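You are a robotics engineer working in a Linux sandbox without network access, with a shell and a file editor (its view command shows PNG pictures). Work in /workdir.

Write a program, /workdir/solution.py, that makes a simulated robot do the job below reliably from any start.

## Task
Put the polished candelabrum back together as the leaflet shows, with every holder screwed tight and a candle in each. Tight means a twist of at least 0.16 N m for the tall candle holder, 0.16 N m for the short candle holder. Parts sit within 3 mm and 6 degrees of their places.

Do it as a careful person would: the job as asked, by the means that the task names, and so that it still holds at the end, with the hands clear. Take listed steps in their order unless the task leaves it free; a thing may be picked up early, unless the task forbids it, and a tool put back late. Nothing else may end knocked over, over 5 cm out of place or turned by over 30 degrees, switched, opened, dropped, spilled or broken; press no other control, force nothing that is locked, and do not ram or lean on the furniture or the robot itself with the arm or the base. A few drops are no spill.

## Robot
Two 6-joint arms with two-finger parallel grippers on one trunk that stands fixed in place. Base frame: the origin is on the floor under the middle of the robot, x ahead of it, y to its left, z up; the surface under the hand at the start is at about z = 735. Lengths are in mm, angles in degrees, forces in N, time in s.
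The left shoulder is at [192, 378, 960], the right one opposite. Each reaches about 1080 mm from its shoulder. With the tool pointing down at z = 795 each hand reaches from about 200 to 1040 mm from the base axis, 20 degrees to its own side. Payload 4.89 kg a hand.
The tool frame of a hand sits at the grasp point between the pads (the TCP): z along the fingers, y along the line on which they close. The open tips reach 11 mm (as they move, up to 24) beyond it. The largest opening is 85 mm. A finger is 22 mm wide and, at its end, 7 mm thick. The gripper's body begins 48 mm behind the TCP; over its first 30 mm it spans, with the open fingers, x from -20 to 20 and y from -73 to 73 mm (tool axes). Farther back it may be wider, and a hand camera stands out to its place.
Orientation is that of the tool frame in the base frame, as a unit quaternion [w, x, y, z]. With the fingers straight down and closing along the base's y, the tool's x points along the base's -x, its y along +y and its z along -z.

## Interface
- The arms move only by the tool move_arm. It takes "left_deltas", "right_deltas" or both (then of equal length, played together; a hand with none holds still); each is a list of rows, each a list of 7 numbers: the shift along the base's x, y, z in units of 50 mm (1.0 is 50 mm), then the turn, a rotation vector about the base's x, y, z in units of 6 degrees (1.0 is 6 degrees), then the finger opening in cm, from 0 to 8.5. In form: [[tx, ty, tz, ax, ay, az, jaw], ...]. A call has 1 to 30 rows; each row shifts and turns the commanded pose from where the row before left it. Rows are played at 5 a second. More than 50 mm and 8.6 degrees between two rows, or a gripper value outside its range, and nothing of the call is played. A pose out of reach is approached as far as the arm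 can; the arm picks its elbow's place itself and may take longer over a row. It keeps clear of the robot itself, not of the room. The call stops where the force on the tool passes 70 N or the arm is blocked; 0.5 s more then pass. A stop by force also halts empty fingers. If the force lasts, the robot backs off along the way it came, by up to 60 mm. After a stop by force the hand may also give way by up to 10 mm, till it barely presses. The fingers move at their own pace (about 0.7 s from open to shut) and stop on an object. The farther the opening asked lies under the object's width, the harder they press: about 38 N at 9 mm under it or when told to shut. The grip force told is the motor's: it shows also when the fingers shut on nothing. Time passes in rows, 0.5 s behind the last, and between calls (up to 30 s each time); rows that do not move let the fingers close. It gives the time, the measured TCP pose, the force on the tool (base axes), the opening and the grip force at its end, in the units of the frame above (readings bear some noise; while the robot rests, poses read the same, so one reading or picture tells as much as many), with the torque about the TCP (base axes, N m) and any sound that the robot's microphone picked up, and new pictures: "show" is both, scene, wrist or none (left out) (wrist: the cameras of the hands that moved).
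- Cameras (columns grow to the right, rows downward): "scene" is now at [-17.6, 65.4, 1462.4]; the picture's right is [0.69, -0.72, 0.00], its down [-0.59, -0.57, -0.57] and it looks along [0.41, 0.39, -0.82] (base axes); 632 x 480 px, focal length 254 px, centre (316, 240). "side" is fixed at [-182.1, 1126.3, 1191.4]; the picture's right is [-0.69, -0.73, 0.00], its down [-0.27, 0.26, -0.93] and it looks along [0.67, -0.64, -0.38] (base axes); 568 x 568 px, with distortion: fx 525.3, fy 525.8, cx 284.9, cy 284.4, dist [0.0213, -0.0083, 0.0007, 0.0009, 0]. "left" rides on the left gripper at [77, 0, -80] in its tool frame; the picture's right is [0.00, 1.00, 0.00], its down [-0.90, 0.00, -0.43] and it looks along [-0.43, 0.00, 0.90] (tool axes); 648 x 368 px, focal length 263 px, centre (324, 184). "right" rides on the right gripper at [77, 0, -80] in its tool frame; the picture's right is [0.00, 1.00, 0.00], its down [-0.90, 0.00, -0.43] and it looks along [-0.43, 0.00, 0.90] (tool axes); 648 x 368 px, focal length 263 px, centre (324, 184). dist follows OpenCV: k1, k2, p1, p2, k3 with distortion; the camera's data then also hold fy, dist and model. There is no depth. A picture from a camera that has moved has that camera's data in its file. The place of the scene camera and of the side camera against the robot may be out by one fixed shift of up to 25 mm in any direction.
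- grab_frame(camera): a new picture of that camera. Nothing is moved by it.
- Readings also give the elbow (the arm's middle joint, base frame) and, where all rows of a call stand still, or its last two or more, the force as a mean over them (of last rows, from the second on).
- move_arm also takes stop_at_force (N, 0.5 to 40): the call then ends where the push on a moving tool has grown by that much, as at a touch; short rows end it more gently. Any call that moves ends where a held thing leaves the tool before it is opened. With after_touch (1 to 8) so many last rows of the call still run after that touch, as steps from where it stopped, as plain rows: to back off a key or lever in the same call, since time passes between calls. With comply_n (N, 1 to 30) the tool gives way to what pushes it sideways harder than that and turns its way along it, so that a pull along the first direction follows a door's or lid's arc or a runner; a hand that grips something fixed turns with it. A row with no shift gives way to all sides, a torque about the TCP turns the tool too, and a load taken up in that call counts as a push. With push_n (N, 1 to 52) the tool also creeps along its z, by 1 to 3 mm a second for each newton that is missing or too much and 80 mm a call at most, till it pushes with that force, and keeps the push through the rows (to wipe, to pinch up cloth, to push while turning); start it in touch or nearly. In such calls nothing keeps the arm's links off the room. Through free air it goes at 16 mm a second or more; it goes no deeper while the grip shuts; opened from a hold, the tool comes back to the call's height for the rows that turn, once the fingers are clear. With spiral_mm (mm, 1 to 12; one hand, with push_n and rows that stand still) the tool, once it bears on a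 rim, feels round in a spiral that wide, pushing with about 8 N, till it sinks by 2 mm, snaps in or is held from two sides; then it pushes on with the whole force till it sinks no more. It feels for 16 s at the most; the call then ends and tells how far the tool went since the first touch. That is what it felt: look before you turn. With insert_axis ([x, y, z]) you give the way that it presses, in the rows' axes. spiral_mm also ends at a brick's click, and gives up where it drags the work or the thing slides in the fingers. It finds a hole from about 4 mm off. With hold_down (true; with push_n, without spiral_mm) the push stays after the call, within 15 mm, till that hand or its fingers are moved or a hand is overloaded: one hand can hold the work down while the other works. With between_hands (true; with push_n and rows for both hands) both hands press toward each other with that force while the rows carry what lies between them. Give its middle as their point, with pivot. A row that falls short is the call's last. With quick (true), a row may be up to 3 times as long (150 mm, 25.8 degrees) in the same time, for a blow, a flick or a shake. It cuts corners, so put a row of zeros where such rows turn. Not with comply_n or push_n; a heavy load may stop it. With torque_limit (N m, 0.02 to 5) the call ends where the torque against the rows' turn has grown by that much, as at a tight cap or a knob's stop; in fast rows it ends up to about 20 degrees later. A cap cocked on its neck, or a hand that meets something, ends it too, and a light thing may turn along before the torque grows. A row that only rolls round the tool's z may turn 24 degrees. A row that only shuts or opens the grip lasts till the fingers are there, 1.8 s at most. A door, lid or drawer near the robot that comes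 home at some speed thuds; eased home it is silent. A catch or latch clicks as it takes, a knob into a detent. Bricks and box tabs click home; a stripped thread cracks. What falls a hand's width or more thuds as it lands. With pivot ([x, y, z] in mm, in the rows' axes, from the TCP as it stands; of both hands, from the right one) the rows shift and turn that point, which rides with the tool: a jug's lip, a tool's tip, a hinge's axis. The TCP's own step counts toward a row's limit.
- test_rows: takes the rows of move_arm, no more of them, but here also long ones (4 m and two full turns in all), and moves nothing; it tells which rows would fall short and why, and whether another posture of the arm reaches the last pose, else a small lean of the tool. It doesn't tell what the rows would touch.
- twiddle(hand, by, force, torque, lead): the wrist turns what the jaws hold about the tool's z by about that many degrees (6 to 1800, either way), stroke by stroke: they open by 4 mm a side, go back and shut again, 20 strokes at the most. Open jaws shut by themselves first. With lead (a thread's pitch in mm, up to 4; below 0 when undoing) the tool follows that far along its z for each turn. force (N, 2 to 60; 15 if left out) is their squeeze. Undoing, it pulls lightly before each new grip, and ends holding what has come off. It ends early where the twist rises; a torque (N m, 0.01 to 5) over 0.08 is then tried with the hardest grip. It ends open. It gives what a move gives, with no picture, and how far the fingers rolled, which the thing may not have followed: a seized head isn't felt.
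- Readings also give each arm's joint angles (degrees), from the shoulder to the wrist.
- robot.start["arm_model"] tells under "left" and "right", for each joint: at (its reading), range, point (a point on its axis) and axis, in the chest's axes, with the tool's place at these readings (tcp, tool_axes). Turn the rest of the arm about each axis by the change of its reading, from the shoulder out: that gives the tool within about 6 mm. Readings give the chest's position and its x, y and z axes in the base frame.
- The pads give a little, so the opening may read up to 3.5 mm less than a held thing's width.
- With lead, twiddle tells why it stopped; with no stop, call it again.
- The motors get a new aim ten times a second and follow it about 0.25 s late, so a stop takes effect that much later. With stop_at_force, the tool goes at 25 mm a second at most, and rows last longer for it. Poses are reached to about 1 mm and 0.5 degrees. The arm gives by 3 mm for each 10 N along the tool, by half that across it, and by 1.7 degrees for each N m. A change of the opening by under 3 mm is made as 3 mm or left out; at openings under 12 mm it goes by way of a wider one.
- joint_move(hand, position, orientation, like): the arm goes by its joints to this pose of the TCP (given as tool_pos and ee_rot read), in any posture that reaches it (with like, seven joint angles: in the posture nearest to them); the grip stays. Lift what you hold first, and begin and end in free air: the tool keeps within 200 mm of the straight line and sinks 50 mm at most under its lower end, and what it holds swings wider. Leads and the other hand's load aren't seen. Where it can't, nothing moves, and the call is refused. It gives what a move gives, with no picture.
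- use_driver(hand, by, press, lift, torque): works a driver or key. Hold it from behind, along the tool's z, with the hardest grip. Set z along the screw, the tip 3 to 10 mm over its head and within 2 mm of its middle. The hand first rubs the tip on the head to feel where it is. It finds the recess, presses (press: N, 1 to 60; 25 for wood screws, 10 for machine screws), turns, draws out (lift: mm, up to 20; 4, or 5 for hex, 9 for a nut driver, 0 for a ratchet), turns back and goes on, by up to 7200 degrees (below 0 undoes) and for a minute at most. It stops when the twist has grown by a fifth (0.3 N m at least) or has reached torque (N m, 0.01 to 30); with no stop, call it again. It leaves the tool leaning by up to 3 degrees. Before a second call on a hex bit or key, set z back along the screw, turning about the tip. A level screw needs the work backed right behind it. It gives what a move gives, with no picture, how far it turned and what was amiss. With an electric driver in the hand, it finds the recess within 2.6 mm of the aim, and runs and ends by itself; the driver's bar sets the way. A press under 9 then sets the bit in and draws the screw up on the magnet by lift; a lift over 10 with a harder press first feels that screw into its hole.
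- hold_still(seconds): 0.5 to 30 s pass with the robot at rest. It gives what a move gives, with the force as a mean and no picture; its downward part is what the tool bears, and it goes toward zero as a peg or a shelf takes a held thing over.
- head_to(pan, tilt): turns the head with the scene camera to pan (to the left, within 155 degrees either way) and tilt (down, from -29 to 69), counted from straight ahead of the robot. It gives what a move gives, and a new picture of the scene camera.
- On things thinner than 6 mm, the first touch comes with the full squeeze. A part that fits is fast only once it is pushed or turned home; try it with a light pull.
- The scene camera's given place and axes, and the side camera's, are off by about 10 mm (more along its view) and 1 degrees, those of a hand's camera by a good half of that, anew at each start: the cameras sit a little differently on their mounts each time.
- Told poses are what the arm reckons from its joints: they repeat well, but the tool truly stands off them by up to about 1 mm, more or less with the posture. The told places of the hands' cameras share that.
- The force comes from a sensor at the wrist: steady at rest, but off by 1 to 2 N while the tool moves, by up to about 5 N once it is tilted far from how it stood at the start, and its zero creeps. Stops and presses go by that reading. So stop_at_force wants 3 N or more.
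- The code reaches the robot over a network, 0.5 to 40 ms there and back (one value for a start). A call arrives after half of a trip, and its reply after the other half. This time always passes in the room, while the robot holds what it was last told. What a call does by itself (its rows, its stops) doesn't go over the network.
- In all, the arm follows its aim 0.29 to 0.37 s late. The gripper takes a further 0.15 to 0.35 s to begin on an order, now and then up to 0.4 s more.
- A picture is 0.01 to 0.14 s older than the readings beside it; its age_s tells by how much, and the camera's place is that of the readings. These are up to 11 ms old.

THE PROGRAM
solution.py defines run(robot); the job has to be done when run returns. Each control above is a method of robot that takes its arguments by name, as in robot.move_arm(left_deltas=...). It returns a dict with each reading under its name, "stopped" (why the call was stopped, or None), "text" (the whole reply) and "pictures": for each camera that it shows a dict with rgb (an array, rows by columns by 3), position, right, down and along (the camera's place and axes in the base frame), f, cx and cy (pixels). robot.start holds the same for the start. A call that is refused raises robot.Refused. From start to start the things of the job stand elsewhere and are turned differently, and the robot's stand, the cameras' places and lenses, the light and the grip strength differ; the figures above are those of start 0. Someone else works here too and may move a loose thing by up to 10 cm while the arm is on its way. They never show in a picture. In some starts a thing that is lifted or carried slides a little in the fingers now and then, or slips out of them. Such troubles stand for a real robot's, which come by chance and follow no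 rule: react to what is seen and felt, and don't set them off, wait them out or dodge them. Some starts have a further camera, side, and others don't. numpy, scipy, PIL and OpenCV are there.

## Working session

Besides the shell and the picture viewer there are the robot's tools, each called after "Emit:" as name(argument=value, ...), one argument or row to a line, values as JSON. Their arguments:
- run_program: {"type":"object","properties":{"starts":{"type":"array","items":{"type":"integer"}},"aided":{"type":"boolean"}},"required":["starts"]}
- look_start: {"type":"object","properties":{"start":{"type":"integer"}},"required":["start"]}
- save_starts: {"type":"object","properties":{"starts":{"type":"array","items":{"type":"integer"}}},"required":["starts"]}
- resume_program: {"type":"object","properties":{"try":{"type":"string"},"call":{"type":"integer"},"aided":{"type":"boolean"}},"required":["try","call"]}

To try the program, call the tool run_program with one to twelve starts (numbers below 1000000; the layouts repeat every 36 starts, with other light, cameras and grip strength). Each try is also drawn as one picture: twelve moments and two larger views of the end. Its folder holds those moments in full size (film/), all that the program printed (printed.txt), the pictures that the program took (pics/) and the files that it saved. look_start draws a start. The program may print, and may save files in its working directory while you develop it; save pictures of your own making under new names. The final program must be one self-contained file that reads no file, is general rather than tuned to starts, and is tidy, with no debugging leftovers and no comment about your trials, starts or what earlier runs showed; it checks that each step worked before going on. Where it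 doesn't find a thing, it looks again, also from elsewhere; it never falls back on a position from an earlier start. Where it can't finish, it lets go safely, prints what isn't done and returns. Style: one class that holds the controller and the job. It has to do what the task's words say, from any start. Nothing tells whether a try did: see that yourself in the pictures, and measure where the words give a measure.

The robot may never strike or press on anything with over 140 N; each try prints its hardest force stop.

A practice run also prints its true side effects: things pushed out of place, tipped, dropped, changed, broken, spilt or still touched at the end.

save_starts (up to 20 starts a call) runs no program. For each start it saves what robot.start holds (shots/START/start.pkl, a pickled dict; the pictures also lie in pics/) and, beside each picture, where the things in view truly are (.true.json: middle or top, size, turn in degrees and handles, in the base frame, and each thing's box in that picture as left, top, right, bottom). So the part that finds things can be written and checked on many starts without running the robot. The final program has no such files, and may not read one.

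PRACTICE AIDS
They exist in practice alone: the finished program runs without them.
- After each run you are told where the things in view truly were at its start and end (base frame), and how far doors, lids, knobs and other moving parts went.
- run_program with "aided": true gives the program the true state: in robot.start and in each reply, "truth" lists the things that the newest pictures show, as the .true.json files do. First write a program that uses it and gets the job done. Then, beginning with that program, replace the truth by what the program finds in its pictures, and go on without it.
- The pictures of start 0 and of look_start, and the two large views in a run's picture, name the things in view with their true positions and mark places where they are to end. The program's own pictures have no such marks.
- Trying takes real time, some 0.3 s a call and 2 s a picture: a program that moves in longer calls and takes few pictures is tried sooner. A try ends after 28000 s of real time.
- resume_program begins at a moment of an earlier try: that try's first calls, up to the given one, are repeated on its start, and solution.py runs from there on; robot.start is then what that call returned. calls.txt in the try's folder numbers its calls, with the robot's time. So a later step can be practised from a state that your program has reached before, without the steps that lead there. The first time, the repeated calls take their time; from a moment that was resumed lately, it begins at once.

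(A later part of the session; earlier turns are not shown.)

```bash
cd /workdir; cat src/20_see.py
```

```text
    # ------------------------------------------------------------------ pictures

    def picture(self, camera):
        """A new picture, with the camera's place as told and the hand's pose beside it."""
        data = self.robot.grab_frame(camera=camera)["pictures"][camera]
        left, _, right = np.linalg.svd(np.stack([data["right"], data["down"], data["along"]], 1))
        view = SimpleNamespace(camera=camera, rgb=np.asarray(data["rgb"]), focal=float(data["f"]),
                               middle=np.array([data["cx"], data["cy"]]) - 0.5,
                               told_at=np.array(data["position"], float), told_axes=left @ right, maps={})
        if camera in HANDS:
            view.opening = self.reading[f"{camera}_grip_width"]
            view.tcp, view.tool = self.pose(camera)[:3], self.measured_axes(camera)
        else:
            view.links = np.vstack([self.link_balls(self.posture_at(hand, self.pose(hand)[None]).chain)[0] for hand in HANDS])
        return self.aim(view, self.mount.get(camera, np.zeros(6)))

    @staticmethod
    def aim(view, mount):
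        """Corrects the camera's told place and axes for the way it sits on its mount."""
        view.at = view.told_at + view.told_axes @ mount[:3]
        view.axes = view.told_axes @ Rotation.from_rotvec(mount[3:6], degrees=True).as_matrix()
        return view

    @staticmethod
    def project(view, points):
        local = (points - view.at) @ view.axes
        return view.middle + view.focal * local[..., :2] / np.maximum(local[..., 2:], 1.0)

    @staticmethod
    def rays(view, pixels):
        flat = (pixels - view.middle) / view.focal
        rays = np.concatenate([flat, np.ones(flat.shape[:-1] + (1,))], -1) @ view.axes.T
        return rays / np.linalg.norm(rays, axis=-1, keepdims=True)

    def unproject(self, view, pixels, z):
        rays = self.rays(view, pixels)
        return view.at + rays * (z - view.at[2]) / np.minimum(rays[..., 2:], -1e-3)

    def sample(self, view, image, points, kind=cv2.INTER_LINEAR):
        """The image's values where the points (rows by columns by 3) appear; zero outside it."""
        pixels = np.clip(self.project(view, points), -9.0, 9999.0).astype(np.float32)
        return cv2.remap(image, pixels[..., 0], pixels[..., 1], kind)

    def grid(self, centre, yaw, half, pitch):
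        """A level grid of points: rows run along the heading, columns to its left."""
        x, y = (np.arange(-h, h + pitch / 2, pitch) for h in half)
        return centre + x[:, None, None] * self.heading(yaw) + y[None, :, None] * self.heading(yaw + 90.0)

    def unhidden(self, view, margin=2):
        """1 where the picture shows something other than the robot: its arms, or its own hand's fingers."""
        mask = np.ones(view.rgb.shape[:2], np.uint8)
        if view.camera not in HANDS:
            for *centre, radius in view.links:
                depth = (centre - view.at) @ view.axes[:, 2]
                if depth > radius:
                    pixel = np.round(self.project(view, np.array(centre))).astype(int)
                    cv2.circle(mask, pixel.tolist(), int(1.2 * view.focal * radius / depth), 0, -1)
        else:
            tip, half = self.tip_reach(view.opening), view.opening / 2
            blocks = (((12, -1, 14, tip + 1), (12, -1, 14, tip - 38)),
                      ((15, -2, 22, tip - 35), (18, -2, 36, tip - 46)),
                      ((18, -2, 36, tip - 44), (21, -half, 75 - half, -50)),
                      ((21, -half, 75 - half, -47), (21, -half, 75 - half, -80)))
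            for side, block in itertools.product((-1, 1), blocks):
                corners = np.array([(x, side * (half + y), z) for wide, inner, outer, z in block
                                    for x in (-wide, wide) for y in (inner, outer)])
                pixels = self.project(view, view.tcp + corners @ view.tool.T)
                cv2.fillConvexPoly(mask, cv2.convexHull(np.round(pixels).astype(np.int32)), 0)
        return cv2.erode(mask, np.ones((2 * margin + 1,) * 2, np.uint8), borderValue=0)

    def colours(self, view, blur):
        """The picture's red and blue against its green (as logarithms), and the green itself."""
        rgb = cv2.GaussianBlur(view.rgb.astype(np.float32), (0, 0), blur) + 6.0
        red, blue = (np.log(rgb[..., channel] / rgb[..., 1]) - cast
                     for channel, cast in zip((0, 2), self.cast[view.camera]))
        return red, blue, rgb[..., 1]

    def balance(self, views):
        """Learns a camera's colour cast from the bright and nearly colourless things that it sees."""
        camera, tints = views[0].camera, []
        self.cast[camera] = (0.0, 0.0)
        for view in views:
            colours = np.dstack(self.colours(view, 1.0)) * self.unhidden(view)[..., None]
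            if camera in HANDS:
                colours = self.sample(view, colours, self.grid(self.mat.centre + MAT_Z * UP, self.mat.yaw,
                                                               MAT_HALF - 40.0, 2.0), cv2.INTER_NEAREST)
            colours = colours.reshape(-1, 3)
            tints.append(colours[(colours[:, 2] > 125) & (colours[:, 2] < 235) & (np.abs(colours[:, :2]) < 0.13).all(1), :2])
        tints = np.vstack(tints)
        if len(tints) > 200:
            cast = np.median(tints, 0)
            for _ in range(3):
                cast = np.median(tints[np.argsort(np.abs(tints - cast).sum(1))[:len(tints) // 2]], 0)
            self.cast[camera] = tuple(map(float, cast))

    def feltness(self, view, blur):
        """Above about 0.25 on the wine-red felt, near zero or below on wood, metal and paper."""
        red, blue, _ = self.colours(view, blur)
        return np.minimum(red + blue, 0.3 + 5.0 * blue) * self.unhidden(view)

    # ------------------------------------------------------------------ the table

    def mosaic(self, scenes, points):
        """The mean of the views' maps at the points, nearer views counting more, and their weight."""
        total, weight = 0.0, 0.02
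        for view, image in scenes:
            values = self.sample(view, image, points)
            trust = (300.0 / np.linalg.norm(points - view.at, axis=-1)) ** 2 * (values != 0)
            total, weight = total + trust * values, weight + trust
        return (total / weight).astype(np.float32), weight

    def find_mat(self, views, middle, half, pitch, yaws):
        """The felt rectangle's middle and heading, searched for around a place."""
        scenes = [(view, np.clip((self.feltness(view, 1.2) - 0.17) / 0.1, -1.0, 1.0) * self.unhidden(view))
                  for view in views]
        middle = middle * [1, 1, 0] + MAT_Z * UP
        felt = self.mosaic(scenes, self.grid(middle, 0.0, (half, half), pitch))[0]
        if views[0].camera not in HANDS:
            felt = np.maximum(felt, -0.3)
        centre, size = (len(felt) - 1) / 2, tuple(2 * (MAT_HALF[::-1] / pitch).astype(int) + 1)
        fits = []
        for yaw in yaws:
            turned = cv2.warpAffine(felt, cv2.getRotationMatrix2D((centre, centre), -yaw, 1.0), felt.shape)
            _, score, _, (column, row) = cv2.minMaxLoc(cv2.boxFilter(turned, -1, size))
            place = middle * [1, 1, 0] + self.spin(yaw) @ [pitch * (row - centre), pitch * (column - centre), 0.0]
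            fits.append(SimpleNamespace(centre=place, score=score,
                                        yaw=yaw if place @ self.heading(yaw) > 0 else self.wrap(yaw + 180.0)))
        return max(fits, key=lambda fit: fit.score)

    def find_leaflet(self, views):
        """The leaning leaflet as a box, from the plane on which two pictures of its print agree."""
        def plane(x, turn, pitch):
            axes = self.part_axes(self.mat.yaw + turn, LEAFLET_LEAN)
            return (self.on_mat(x, 0.0, TABLE_Z) + np.arange(20.0, 290.0, pitch)[:, None, None] * axes[:, 2]
                    + np.arange(-450.0, 450.0, pitch)[None, :, None] * axes[:, 1])

        def agreement(x, turn):
            a, b = (self.sample(view, print_, plane(x, turn, 5.0)).ravel() for view, print_ in prints)
            a, b = a * (b != 0), b * (a != 0)
            return a @ b / np.sqrt((a @ a + 0.5) * (b @ b + 0.5)), x, turn

        prints, papers = [], []
        for view in views:
            red, blue, green = self.colours(view, 6.0)
            prints.append((view, np.log(self.colours(view, 2.0)[2] / green) * self.unhidden(view, 8) * (red < 0.12)))
            papers.append((view, np.where((red < 0.1) & (blue < -0.03), 1.0, -1.0) * self.unhidden(view)))
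        _, x, turn = max(agreement(x, turn) for x in np.arange(170.0, 400.0, 6.0) for turn in np.arange(-36, 37, 3.0))
        score, x, turn = max(agreement(x + dx, turn + more) for dx in np.arange(-6.0, 7.0) for more in np.arange(-3, 3.1, 0.5))
        if score < 0.3:
            return None
        points = plane(x, turn, 5.0)
        paper = self.mosaic(papers, points)[0].mean(0)
        foot = points[0, np.convolve(paper, np.ones(int((LEAFLET_HALF[1] - 15.0) * 2 / 5.0)), "same").argmax()]
        axes = self.part_axes(self.mat.yaw + turn, LEAFLET_LEAN)
        return self.box(foot + axes @ (LEAFLET_HALF * [1, 0, 1] - [0.0, 0.0, 16.0]), self.mat.yaw + turn,
                        LEAFLET_HALF, LEAFLET_LEAN)

    def felt_matches(self, views, search):
        """Pairs of pixels that show the same bit of the felt's grain in two pictures."""
        points = self.grid(self.on_mat(0.0, 0.0), self.mat.yaw, MAT_HALF + 60.0, 1.0)
        grains, usable = [], []
        for view in views:
            grey = self.sample(view, view.rgb.astype(np.float32).mean(2), points, cv2.INTER_CUBIC)
            grains.append(cv2.GaussianBlur(grey, (0, 0), 0.7) - cv2.GaussianBlur(grey, (0, 0), 3.0))
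            felt = (self.sample(view, self.feltness(view, 2.0), points) > 0.2) & (
                np.linalg.norm(points - view.at, axis=-1) < 420.0)
            usable.append(cv2.erode(felt.astype(np.uint8), np.ones((31, 31), np.uint8), borderValue=0))
        matches, wide = [], 14 + search
        for a, b in itertools.combinations(range(len(views)), 2):
            found = []
            shared = np.argwhere((usable[a] & usable[b])[wide:-wide:14, wide:-wide:14]) * 14 + wide
            for row, column in shared[::1 + len(shared) // 60]:
                fit = cv2.matchTemplate(grains[b][row - wide:row + wide + 1, column - wide:column + wide + 1],
                                        grains[a][row - 14:row + 15, column - 14:column + 15], cv2.TM_CCOEFF_NORMED)
                _, peak, _, (u, v) = cv2.minMaxLoc(fit)
                if peak > 0.45 and 0 < min(u, v) and max(u, v) < 2 * search:
                    shift = [v + self.peak_offset(*fit[v - 1:v + 2, u]) - search,
                             u + self.peak_offset(*fit[v, u - 1:u + 2]) - search, 0.0]
                    found.append([points[row, column], points[row, column] + self.spin(self.mat.yaw) @ shift])
            if len(found) >= 6:
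                found = np.array(found)
                shifts = found[:, 1] - found[:, 0]
                agreed = np.linalg.norm(shifts - np.median(shifts, 0), axis=1) < 1.5 + search / 5
                if agreed.sum() >= max(6, len(found) / 2):
                    matches.append((views[a], self.project(views[a], found[agreed, 0]),
                                    views[b], self.project(views[b], found[agreed, 1])))
        return matches

    @staticmethod
    def peak_offset(before, peak, after):
        return 0.5 * (before - after) / np.minimum(before + after - 2 * peak, -1e-9)

    def fit_mount(self, views):
        """How the camera sits on its hand, such that its pictures agree on the felt; None if unsure."""
        def misfit(mount):
            for view in views:
                self.aim(view, mount)
            apart = [(self.project(b, self.unproject(a, in_a, MAT_Z)) - in_b).ravel() for a, in_a, b, in_b in matches]
            return np.concatenate(apart + [mount / [20, 20, 20, 1.5, 1.5, 1.5]])

        mount = self.mount[views[0].camera]
        for search in (24, 4):
            matches = self.felt_matches([self.aim(view, mount) for view in views], search)
            if len(matches) < 6:
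                return None
            fit = least_squares(misfit, mount, loss="soft_l1", f_scale=0.3)
            mount = fit.x
        misfit(mount)
        self.note('mount', mount.round(2), 'pairs', len(matches), 'n', len(fit.fun) // 2, 'res', np.median(np.abs(fit.fun)).round(2))  #DEV
        return mount if np.median(np.abs(fit.fun)) < 0.6 else None

    def view_poses(self, target, distance, yaws, pitches):
        """Hand poses from which the camera looks at the target, by heading and pitch."""
        poses = np.array([[0.0, 0.0, 0.0, yaw, 64.5 - pitch] for yaw in yaws for pitch in pitches])
        poses[:, :3] = target - self.tool_axes(poses) @ (CAMERA_AT + distance * CAMERA_AXES[:, 2])
        return poses

    def look_from(self, hand, poses, costs):
        """Takes a picture from the cheapest of the poses that the hand can get to; None if there is none."""
        self.rest(self.other(hand))
        gaps = self.clearance(hand, poses, self.reading[f"{hand}_grip_width"], self.solids(hand), slack=15.0)
        roomy = [index for index in np.argsort(costs + 2.0 * np.maximum(30.0 - gaps, 0.0)) if gaps[index] > 15.0]
        return self.picture(hand) if any(self.travel(hand, poses[index]) for index in roomy[:4]) else None

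    def hands_for(self, place):
        """The hands with a calibrated camera, the one that reaches the place most easily first."""
        return sorted(self.calibrated, key=lambda hand: abs(np.linalg.norm((place - self.arms[hand].root)[:2]) - 520.0))

    def obstruction(self, poses, target):
        """For each pose, by how many mm known things reach into the camera's line to the target."""
        eyes = poses[:, None, :3] + (self.tool_axes(poses) @ CAMERA_AT)[:, None]
        line = target + np.linspace(0.2, 1.0, 14)[:, None] * (eyes - target)
        balls = np.concatenate([line, np.full(line.shape[:2] + (1,), 15.0)], 2)
        around = [solid for part in self.parts for solid in self.part_solids(part)
                  if np.linalg.norm((solid.centre - target)[:2]) > 20.0 or solid.centre[2] > target[2] + 80.0]
        return np.maximum(-self.distance(around, balls).min(1), 0.0)

    def look(self, hands, target, distance, yaw, pitch):
        """A picture of the target by the first hand that can take one, about as asked; else None."""
        for hand in hands:
            farther = (0.0, 35.0, 80.0, 140.0)
            poses = [self.view_poses(target, distance + more, yaw + np.arange(-180, 180, 15),
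                                     np.clip(pitch + np.arange(-27, 19, 9), 20, 90)) for more in farther]
            costs = [np.hypot(some[:, 3] - yaw, 3 * (64.5 - some[:, 4] - pitch)) + more for some, more in zip(poses, farther)]
            poses, costs = np.vstack(poses), np.concatenate(costs)
            view = self.look_from(hand, poses, costs + 10.0 * self.obstruction(poses, target))
            if view:
                return view
        return None

    def calibrate(self, hand):
        """Looks at the felt from several sides to learn how this hand's camera sits."""
        root = self.arms[hand].root
        spots = [self.on_mat(x, y) for x in (-70.0, 0.0) for y in (-300.0, -200.0, 180.0, 260.0)]
        spots.sort(key=lambda spot: abs(np.linalg.norm((spot - root)[:2]) - 560.0))
        views = []
        for spot in spots[:3]:
            ahead = self.bearing(spot - root)
            for x, y, distance, turn, pitch in ((0, 60, 300, -80, 64), (50, -50, 290, -20, 55), (-20, 0, 230, 0, 72),
                                                (30, 50, 290, 25, 86), (0, -60, 270, 80, 64)):
                target = spot + self.spin(self.mat.yaw) @ [x, y, 0.0]
                views += filter(None, [self.look([hand], target, distance, ahead + turn, pitch)])
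            if views:
                self.balance(views)
                mount = self.fit_mount(views)
                if mount is not None:
                    self.mount[hand] = mount
                    self.calibrated.append(hand)
                    return views
        return []

    def find_table(self):
        """The mat as the head's camera sees it, with the head turned if need be."""
        for pan in (None, 0.0, 45.0, -45.0):
            if pan is not None:
                self.command("head_to", pan=pan, tilt=50.0)
            view = self.picture("scene")
            self.balance([view])
            mat = self.find_mat([view], np.array([500.0, 0.0, 0.0]), 1100.0, 6.0, np.arange(-90.0, 90.0, 1.5))
            self.note('scene mat', mat.centre.round(), mat.yaw, round(mat.score, 2))  #DEV
            if mat.score > 0.08:
                return mat
        raise RuntimeError("the mat is not in sight")

    def overview(self, turn):
        """Pictures that cover the table from above."""
        views = []
        for x, y, pitch in ((-90, -240, 72), (170, -230, 81), (190, -60, 72), (190, 60, 90), (-90, 20, 72),
                            (-90, 290, 72), (110, 290, 72)):
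            target = self.on_mat(x, y)
            views.append(self.look(self.hands_for(target), target, 310.0, self.mat.yaw + turn, pitch))
        return list(filter(None, views))

    def survey(self):
        """Finds the mat, calibrates the hands' cameras on it, then finds the leaflet and the parts."""
        self.mat = self.find_table()
        for hand in HANDS:
            self.rest(hand)
        self.mat = self.find_table()
        views = [view for hand in HANDS for view in self.calibrate(hand)]
        if not views:
            raise RuntimeError("neither camera could be calibrated on the felt")
        views += self.overview(0.0)
        for hand in self.calibrated:
            own = [view for view in views if view.camera == hand]
            self.balance(own)
            mount = self.fit_mount(own)
            self.mount[hand] = self.mount[hand] if mount is None else mount
            for view in own:
                self.aim(view, self.mount[hand])
        self.mat = self.find_mat(views, self.mat.centre, 520.0, 1.0, self.mat.yaw + np.arange(-4.0, 4.1, 0.25))
        for turn in (25.0, 10.0):
            sides = [self.look(self.hands_for(self.on_mat(0, 220 * side)), self.on_mat(260, 130 * side, 790),
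                               400.0, self.mat.yaw - turn * side, 35.0) for side in (1, -1)]
            self.leaflet = all(sides) and self.find_leaflet(sides) or None
            if self.leaflet:
                break
        self.dev_views = views, sides  #DEV
        return views
```

```bash
cd /workdir; cat src/30_parts.py
```

```text
    # ------------------------------------------------------------------ the parts' shapes

    @staticmethod
    def lathe(outline):
        """Points about 1 mm apart on a turned surface, each with its outward normal."""
        rings = []
        for (r0, z0), (r1, z1) in zip(outline, outline[1:]):
            length = np.hypot(r1 - r0, z1 - z0)
            for share in (np.arange(np.ceil(length)) + 0.5) / np.ceil(length):
                r, z = r0 + share * (r1 - r0), z0 + share * (z1 - z0)
                angles = np.linspace(0, 2 * np.pi, int(2 * np.pi * r) + 3, endpoint=False)
                c, s, out, up = np.cos(angles), np.sin(angles), (z1 - z0) / length, (r0 - r1) / length
                rings.append(np.stack([r * c, r * s, z + 0 * c, out * c, out * s, up + 0 * c], 1))
        return np.vstack(rings)

    def shape(self, kind):
        """The surface of a kind of part, with the origin under its middle."""
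        pieces = [self.lathe(KINDS[kind].outline)]
        if kind == "base":
            plate = self.grid(6.0 * UP, 0.0, (BASE_HALF - 0.5,) * 2, 1.0).reshape(-1, 3)
            plate = plate[np.hypot(plate[:, 0], plate[:, 1]) > 53.0]
            pieces.append(np.hstack([plate, np.tile(UP, (len(plate), 1))]))
        if kind == "branch":
            arm = [self.lathe(ARM_END) + [ARM_REACH, 0, 0, 0, 0, 0]]
            curve = np.array([(r, 0.0, z) for r, z in ARM_CURVE])
            for start, end in zip(curve, curve[1:]):
                length = np.linalg.norm(end - start)
                tube = self.lathe([(4.5, 0), (4.5, length)]).reshape(-1, 2, 3) @ self.axes_along((end - start) / length).T
                arm.append((tube + [start, 0 * start]).reshape(-1, 6))
            arm = np.vstack(arm).reshape(-1, 2, 3)
            pieces += [(arm @ self.spin(yaw).T).reshape(-1, 6) for yaw in (0, 90, 180, 270)]
        points, normals = np.hsplit(np.vstack(pieces).astype(np.float32), 2)
        hollow = "holder" in kind and ((points * normals)[:, :2].sum(1) < -1.0) | (
            (np.hypot(points[:, 0], points[:, 1]) < 11.5) & (points[:, 2] > points[:, 2].max() - 19))
        height = points[:, 2].max()
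        outer = points[np.argsort(-np.linalg.norm(points - height / 2 * UP, axis=1))]
        hull = outer[np.unique(np.floor(outer / 12.0), axis=0, return_index=True)[1]]
        return SimpleNamespace(points=points, normals=normals, plain=hollow | np.full(len(points), kind == "candle"),
                               hull=hull, solids=self.enclosure(kind), height=height,
                               radius=np.hypot(points[:, 0], points[:, 1]).max())

    def part_axes(self, yaw, tilt):
        """The axes of a part whose top leans by tilt toward the heading yaw."""
        return self.spin(yaw) @ Rotation.from_euler("y", tilt, degrees=True).as_matrix()

    def ground(self, points):
        return np.where((np.abs(self.in_mat_axes(points)[..., :2]) < MAT_HALF).all(-1), MAT_Z, TABLE_Z)

    def put(self, kind, middle, yaw=0.0, tilt=0.0, z=None):
        """A part with its middle over the given place: resting on the table, or with its foot at z."""
        shape, axes = self.shapes[kind], self.part_axes(yaw, tilt)
        foot = np.array([middle[0], middle[1], 0.0]) - axes[:, 2] * shape.height / 2 * [1, 1, 0]
        if z is None:
            points = foot + shape.points[::3] @ axes.T
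            foot[2] = MAT_Z if kind in ("base", "branch") else (self.ground(points) - points[:, 2]).max()
        else:
            foot[2] = z
        return SimpleNamespace(kind=kind, foot=foot, middle=foot + axes[:, 2] * shape.height / 2, axes=axes,
                               yaw=yaw, tilt=tilt, z=z, gain=0.0, match=0.0, merit=0.0, sure=False, place=None)

    # ------------------------------------------------------------------ finding parts

    def evidence(self, view, kind):
        """Per pixel, from -1 to 1: how much it looks like that kind of part; 0 where it is hidden."""
        key = "ivory" if kind == "candle" else "silver"
        if key not in view.maps:
            red, blue, green = self.colours(view, 0.7)
            if key == "silver":
                warmth = (np.exp(red) - np.minimum(1.0, np.exp(blue))) * green / (green + 54.0)
                likeness = np.clip((0.05 - warmth) / 0.03, -1.0, np.clip(green / 70.0, 0.5, 1.0))
                mirrored = self.shows(view, self.mat_solid(-4.0)) & (red + 3.0 * blue < 0.05) & (blue < -0.03)
                likeness[mirrored] = np.maximum(likeness, np.clip((0.13 - warmth) / 0.03, -0.05, 0.7))[mirrored]
            else:
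                likeness = np.clip(np.min([(-0.118 - blue) / 0.015, (blue + 0.23) / 0.04, (0.13 - red) / 0.03], 0), -1.0, 1.0)
            for screen in filter(None, (self.leaflet, self.own_body()[0]) if key == "silver" else ()):
                likeness[self.shows(view, screen)] = 0.0
            view.maps[key] = (likeness * self.unhidden(view)).astype(np.float32)
        return view.maps[key]

    @staticmethod
    def meets(box, origin, rays):
        """For each ray from the origin, whether it meets the box."""
        origin, rays = (origin - box.centre) @ box.axes, rays @ box.axes
        first, second = ((side * box.half - origin) / (rays + 1e-9) for side in (-1, 1))
        return np.maximum(np.minimum(first, second).max(-1), 0.0) < np.maximum(first, second).min(-1)

    def shows(self, view, box):
        """True on the pixels whose rays meet the box."""
        rows, columns = view.rgb.shape[:2]
        met = self.meets(box, view.at, self.rays(view, np.dstack(np.meshgrid(np.arange(0.5, columns, 2), np.arange(0.5, rows, 2)))))
        return cv2.resize(met.astype(np.uint8), (columns, rows), interpolation=cv2.INTER_NEAREST) > 0

    def by_leaflet(self, part):
        """Whether the part is at or past the mat's far edge, where the paper that it mirrors looks like the table."""
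        return bool(self.leaflet) and self.in_mat_axes(part.middle)[0] > MAT_HALF[0] - 15.0

    def sprite(self, part, view, cell=1.5):
        """Evenly spread points of the part that the camera sees, and how silvery each should look.

        Polished metal looks silvery only where it mirrors the room; elsewhere it mirrors the table or the leaflet.
        """
        shape = self.shapes[part.kind]
        eye = ((view.at - part.foot) @ part.axes).astype(np.float32)
        toward = eye - shape.points
        facing = (toward * shape.normals).sum(1)
        front = np.flatnonzero(facing > 0)
        across = self.axes_along(eye / np.linalg.norm(eye)).astype(np.float32)
        local = toward[front] @ across
        scale = np.linalg.norm(eye) / cell / np.maximum(local[:, 2:], 1.0)
        cells = np.round(local[:, :2] * scale)
        order = np.argsort(local[:, 2])
        nearest = order[np.unique((cells[:, 0] * 4096 + cells[:, 1])[order], return_index=True)[1]]
        seen = front[nearest]
        points = eye - np.column_stack([cells[nearest] / scale[nearest], local[nearest, 2]]) @ across.T
        mirrored = (2 * facing[seen, None] * shape.normals[seen] - toward[seen]) @ part.axes.T
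        silvery = np.clip(0.6 + 2.5 * mirrored[:, 2] / np.linalg.norm(toward[seen], axis=1), 0.0, 1.0)
        if self.by_leaflet(part):
            silvery[self.meets(self.leaflet, part.middle, mirrored)] *= 0.15
        area = (cell * (view.at[2] - MAT_Z) / max(view.at[2] - part.foot[2], 50.0)) ** 2
        return points, np.where(shape.plain[seen], 1.0 if part.kind == "candle" else 0.7, silvery) * area

    def cover(self, part, view, grow=0):
        """1 on the pixels that the part covers."""
        mask = np.zeros(view.rgb.shape[:2], np.uint8)
        points = part.foot + self.shapes[part.kind].points @ part.axes.T
        pixels = np.round(self.project(view, points[(points - view.at) @ view.axes[:, 2] > 30.0])).astype(int)
        pixels = pixels[(pixels >= 0).all(1) & (pixels < mask.shape[::-1]).all(1)]
        mask[pixels[:, 1], pixels[:, 0]] = 1
        mask = cv2.morphologyEx(mask, cv2.MORPH_CLOSE, np.ones((5, 5), np.uint8))
        return cv2.dilate(mask, np.ones((2 * grow + 1,) * 2, np.uint8))

    def scenes(self, views, kind, others):
        """The views, each with its evidence for a kind of part, less what other parts account for."""
        scenes = []
        for view in views:
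            evidence = self.evidence(view, kind).copy()
            if self.rack:
                evidence[self.shows(view, self.rack) & (evidence < -0.1)] = -0.1
            for other in others:
                self.account_for(other, view, evidence)
            scenes.append((view, evidence))
        return scenes

    def account_for(self, part, view, evidence):
        evidence[self.cover(part, view, 1) > 0] = -0.15

    def nearest_scenes(self, scenes, place, count):
        """The few scenes that show the surroundings of a place best."""
        around = self.grid(place, 0.0, (20.0, 20.0), 10.0)
        worth = [(self.sample(view, evidence, around) != 0).mean() ** 2 * (view.at - place)[2]
                 / np.linalg.norm(view.at - place) ** 2 for view, evidence in scenes]
        return [scenes[index] for index in np.argsort(worth)[::-1][:count] if worth[index] > 0.3 * max(worth)]

    def try_moves(self, part, scenes, sprites, shifts, turns=(0.0,)):
        """The silver that the part explains (mm² a view) when shifted and turned in each given way."""
        gains = np.zeros((len(turns), len(shifts)))
        for (view, evidence), (points, weights) in zip(scenes, sprites):
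            lit = weights > 0
            offsets = part.foot - part.middle + points[lit] @ part.axes.T
            for row, turn in enumerate(turns):
                places = part.middle + offsets @ self.spin(turn).T + shifts[:, None]
                gains[row] += self.sample(view, evidence, places) @ weights[lit]
        return gains / max(len(scenes), 1)

    def best_move(self, part, scenes, reach, count, turn=0.0, cell=1.5):
        """The part at the best of a grid of nearby places and headings."""
        sprites = [self.sprite(part, view, cell) for view, _ in scenes]
        shifts = self.grid(np.zeros(3), 0.0, (reach, reach), 2 * reach / (count - 1)).reshape(-1, 3)
        turns = np.linspace(-turn, turn, 5) if turn else (0.0,)
        gains = self.try_moves(part, scenes, sprites, shifts, turns)
        row, column = np.unravel_index(gains.argmax(), gains.shape)
        moved = self.put(part.kind, part.middle + shifts[column], part.yaw + turns[row], part.tilt, part.z)
        moved.gain = gains[row, column]
        shown = [(self.sample(view, evidence, (moved.foot + points @ moved.axes.T)[None]) != 0) @ weights
                 for (view, evidence), (points, weights) in zip(scenes, sprites)]
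        moved.match = moved.gain / max(np.mean(shown) if shown else 0.0, 100.0)
        return moved

    def edges(self, view):
        """Per pixel, the strength and doubled direction of any edge, as a vector no longer than 1."""
        if "edges" not in view.maps:
            rgb = cv2.GaussianBlur(view.rgb.astype(np.float32), (0, 0), 0.8)
            du, dv = (cv2.Sobel(rgb, -1, *order, scale=1 / 8) for order in ((1, 0), (0, 1)))
            size = np.sqrt((du * du + dv * dv).sum(2))
            scale = self.unhidden(view, 0) / ((size + 0.1) * (size + 14.0))
            view.maps["edges"] = np.dstack([(du * du - dv * dv).sum(2) * scale, 2 * (du * dv).sum(2) * scale])
        return view.maps["edges"]

    def ring(self, centre, radius, axes=np.eye(3)):
        """Points along a circle, each with the circle's direction there."""
        angles = np.linspace(0, 2 * np.pi, int(3 * radius) + 16, endpoint=False)
        out = np.outer(np.cos(angles), axes[:, 0]) + np.outer(np.sin(angles), axes[:, 1])
        return np.stack([centre + radius * out, np.cross(axes[:, 2], out)], 1)

    def edge_support(self, views, lines, shifts):
        """For each shift of the lines, how well edges in the pictures run along them, up to about 0.7."""
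        support = np.zeros(len(shifts))
        for view in views:
            run = self.project(view, lines.sum(1)) - self.project(view, lines[:, 0])
            angles = 2 * np.arctan2(run[:, 1], run[:, 0])
            seen = self.sample(view, self.edges(view), lines[:, 0] + shifts[:, None], cv2.INTER_CUBIC)
            support -= (seen[..., 0] @ np.cos(angles) + seen[..., 1] @ np.sin(angles)) / len(lines)
        return support / len(views)

    def snap(self, views, lines, reach, axes=np.eye(3)):
        """The shift, along the first two axes, that lays the lines on edges, and their support there."""
        shift = np.zeros(3)
        for span, pitch in ((reach, 0.5), (0.5, 0.1)):
            shifts = shift + self.grid(np.zeros(3), 0.0, (span, span), pitch).reshape(-1, 3) @ axes.T
            support = self.edge_support(views, lines, shifts)
            shift = shifts[support.argmax()]
        return shift, support.max()

    def on_edge(self, part, margin=0.0):
        """Whether the part lies across the mat's edge, where it may lean any way."""
        points = part.foot + self.shapes[part.kind].points[::9] @ part.axes.T
        inside = (MAT_HALF - np.abs(self.in_mat_axes(points)[:, :2])).min(1)
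        return part.z is None and part.kind not in ("base", "branch") and inside.min() < margin and inside.max() > -margin

    def refine(self, part, scenes, reach=6.0):
        big = self.shapes[part.kind].radius > 40.0
        while reach > 0.4:
            turn = reach * (0.8 if big else 3.0) if big or part.tilt % 180 else 0.0
            part = self.best_move(part, scenes, reach, 5, turn, 2.5 if big else 1.5)
            if self.on_edge(part) and part.tilt % 180:
                part = max((self.best_move(self.put(part.kind, part.middle, part.yaw, part.tilt + lean * reach),
                                           scenes, reach / 2, 3) for lean in (0.0, -2.0, 2.0)),
                           key=lambda fit: fit.gain - SETTLING * fit.middle[2])
            reach *= 0.55
        if 0.0 < abs(part.tilt) < 10.0:
            return self.best_move(self.put(part.kind, part.middle), scenes, 1.0, 5)
        return part

    def guesses(self, kind, place):
        """The ways in which a part of this kind may rest at a place."""
        if kind in ("base", "branch"):
            return [self.put(kind, place, yaw) for yaw in np.arange(0.0, 90.0, 7.5)]
        guesses = [self.put(kind, place, yaw, tilt) for tilt in KINDS[kind].tilts
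                   for yaw in (np.arange(0.0, 360.0, 22.5) if tilt % 180 else (0.0,))]
        if kind == "pan":
            guesses.append(self.put(kind, place, z=MAT_Z + PEG_HEIGHT))
        if kind not in ("pan", "candle") and self.on_edge(guesses[0], 15.0):
            guesses += [self.put(kind, place, self.mat.yaw + yaw, tilt)
                        for yaw in range(0, 360, 45) for tilt in ((25.0,) if kind == "collar" else (50.0,))]
        return guesses

    def rims(self, part):
        """The part's sharp edges, as points with their directions."""
        lines = [self.ring(z * UP, radius) for radius, z in KINDS[part.kind].rims]
        for out in map(self.heading, (0, 90, 180, 270)):
            along = np.cross(UP, out)
            if part.kind == "branch":
                lines.append(self.ring(ARM_REACH * out + DISC[1] * UP, DISC[0]))
            if part.kind == "base":
                lines.append([(BASE_HALF * out + step * along + 6.0 * UP, along) for step in np.arange(-55.0, 56.0, 2.0)])
        return np.vstack(lines) @ part.axes.T + [part.foot, np.zeros(3)]

    def align(self, part, views, reach=3.0):
        """The standing part laid on its edges in the pictures, and how well they support it."""
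        fits = []
        for span, count in ((3.0, 7), (0.5, 5)) if part.kind in ("base", "branch") else ((0.0, 1),):
            for turn in np.linspace(-span, span, count):
                turned = self.put(part.kind, part.middle, part.yaw + turn, part.tilt, part.z)
                shift, support = self.snap(views, self.rims(turned), reach)
                fits.append((self.put(part.kind, part.middle + shift, turned.yaw, part.tilt, part.z), support))
            part, reach = max(fits, key=lambda fit: fit[1])[0], 1.0
        return max(fits, key=lambda fit: fit[1])

    def judge(self, part, scenes):
        """Gives a fit its merit: usual poses count more, and so do clear rims; a patch of something larger counts less."""
        part.merit = part.gain * (0.7 if part.tilt == 180 or (part.kind == "collar" and part.tilt > 60) else 1.0)
        if part.kind == "candle" and part.tilt:
            hull = part.foot + self.shapes["candle"].hull @ part.axes.T
            in_rack = self.rack and self.distance([self.rack], np.column_stack([hull, np.zeros(len(hull))])).min() < -6.0
            part.merit *= 0.0 if in_rack else 0.5
        if part.tilt % 180:
            settled = min(self.put(part.kind, part.middle, part.yaw, tilt).middle[2]
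                          for tilt in part.tilt + np.arange(-24.0, 25.0, 4.0))
            part.merit -= SETTLING * (part.middle[2] - settled)
            if np.abs(np.subtract(KINDS[part.kind].tilts, part.tilt)).min() > 8.0 and not self.on_edge(part):
                part.merit *= 0.5
        if self.ground(part.middle) == TABLE_Z:
            around = self.ring(part.middle, self.shapes[part.kind].radius + 25.0)[None, :, 0]
            part.merit *= np.mean([self.sample(view, evidence, around) < 0.4 for view, evidence in scenes]) ** 2
        if KINDS[part.kind].rims and part.tilt < 60 and part.kind != "branch":
            support = self.snap([view for view, _ in scenes], self.rims(part), 3.0)[1]
            part.merit += 700.0 * max(support - 0.3, 0.0)
        return part

    def identify(self, kinds, place, scenes, reach=12.0):
        """The best fit of a part of one of these kinds within reach of a place."""
        fits = []
        for kind in kinds:
            cell = 4.0 if self.shapes[kind].radius > 40.0 else 2.5
            rough = [self.best_move(guess, scenes[:3], reach, int(reach / 2) + 1, cell=cell)
                     for guess in self.guesses(kind, place)]
            rough.sort(key=lambda fit: -fit.gain)
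            best_of_pose = {(fit.tilt, fit.z): fit for fit in rough[::-1]}.values()
            fits += [self.judge(self.refine(fit, scenes), scenes) for rank, fit in enumerate(rough)
                     if (rank < 2 or any(fit is best for best in best_of_pose)) and fit.gain > max(0.5 * rough[0].gain, 0.0)]
        return max(fits, key=lambda fit: fit.merit, default=None)

    def plausible(self, fit):
        if fit is None or self.in_mat_axes(fit.middle)[0] < TABLE_FRONT:
            return False
        least = min(5.0 * self.shapes[fit.kind].radius ** 1.3, 800.0) * (0.65 if self.by_leaflet(fit) else 1.0)
        return fit.match > 0.15 and fit.merit > least

    def ruled_out(self, fit):
        """Whether a close look has already shown that there is no such part in this place."""
        return any(np.linalg.norm(fit.middle - part.middle) < 12.0 for part in self.barren[-3:])

    def spots(self, scenes, size, heights):
        """Places on the table where the views agree on a patch of about this size, the plainest first."""
        agreed = []
        for z in heights:
            points = self.grid(self.on_mat(60.0, 0.0, z), self.mat.yaw, (264.0, 480.0), 3.0)
            mean, weight = self.mosaic(scenes, points)
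            agreed.append(cv2.GaussianBlur(mean, (0, 0), size / 12.0))
        agreed = np.max(agreed, 0)
        points[..., 2] = MAT_Z + 12.0
        agreed[(self.in_mat_axes(points)[..., 0] < TABLE_FRONT) | (weight < 0.3) | self.behind_leaflet(points)] = -1.0
        peaks = (agreed == cv2.dilate(agreed, np.ones((9, 9), np.uint8))) & (agreed > -0.08)
        return points[peaks][np.argsort(-agreed[peaks])]

    def behind_leaflet(self, points):
        if not self.leaflet:
            return False
        local = (points - self.leaflet.centre) @ self.leaflet.axes
        return (local[..., 0] > -self.leaflet.half[0] - 15.0) & (np.abs(local[..., 1]) < self.leaflet.half[1])

    def of_kind(self, kind):
        return [part for part in self.parts if part.kind == kind]

    def base(self):
        return self.of_kind("base")[0]

    def from_base(self, part):
        return np.linalg.norm((part.middle - self.base().foot)[:2])

    def missing(self, kinds=KINDS):
        return [kind for kind in kinds if len(self.of_kind(kind)) < KINDS[kind].count]

    def take_stock(self, views):
        """Searches the pictures for the parts whose places aren't known, the biggest kinds first."""
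        for kinds, size, heights in ((["base"], 100, [752]), (["candle"], 18, [750, 790, 815]), (["pan"], 44, [748, 758]),
                                     (["branch"], 20, [784]), (SMALL_KINDS, 14, [750, 762, 774, 786, 798])):
            if not self.missing(kinds):
                continue
            scenes = self.scenes(views, kinds[0], self.parts)
            places = self.spots(scenes, size, heights)[:3 if size > 50 else 16]
            fits = {}
            while self.missing(kinds):
                for index, place in enumerate(places):
                    if index not in fits:
                        fits[index] = self.identify(self.missing(kinds), place, self.nearest_scenes(scenes, place, 5))
                best = max((fit for fit in fits.values() if self.plausible(fit) and not self.ruled_out(fit)),
                           key=lambda fit: fit.merit, default=None)
                if best is None:
                    break
                self.parts.append(best)
                for view, evidence in scenes:
                    self.account_for(best, view, evidence)
                fits = {index: fit for index, fit in fits.items() if fit is None or (
                    fit.kind in self.missing(kinds) and np.linalg.norm(fit.middle - best.middle) > 70.0)}
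            self.note_fixtures()

    def note_fixtures(self):
        """Learns from the candles and pans where their rack and their pegs stand."""
        standing = [self.in_mat_axes(part.foot) for part in self.of_kind("candle") if part.tilt == 0]
        if len(standing) > 2 and not self.rack:
            low, high = np.min(standing, 0), np.max(standing, 0)
            self.rack = self.box(self.on_mat(*(low + high)[:2] / 2), self.mat.yaw, (high - low) * [0.5, 0.5, 0] + RACK_MARGIN)
        if not self.pegs:
            self.pegs = [self.rod(part.foot - PEG_HEIGHT * UP, part.foot + 8.0 * UP, 11.0)
                         for part in self.of_kind("pan") if part.z == MAT_Z + PEG_HEIGHT]
```

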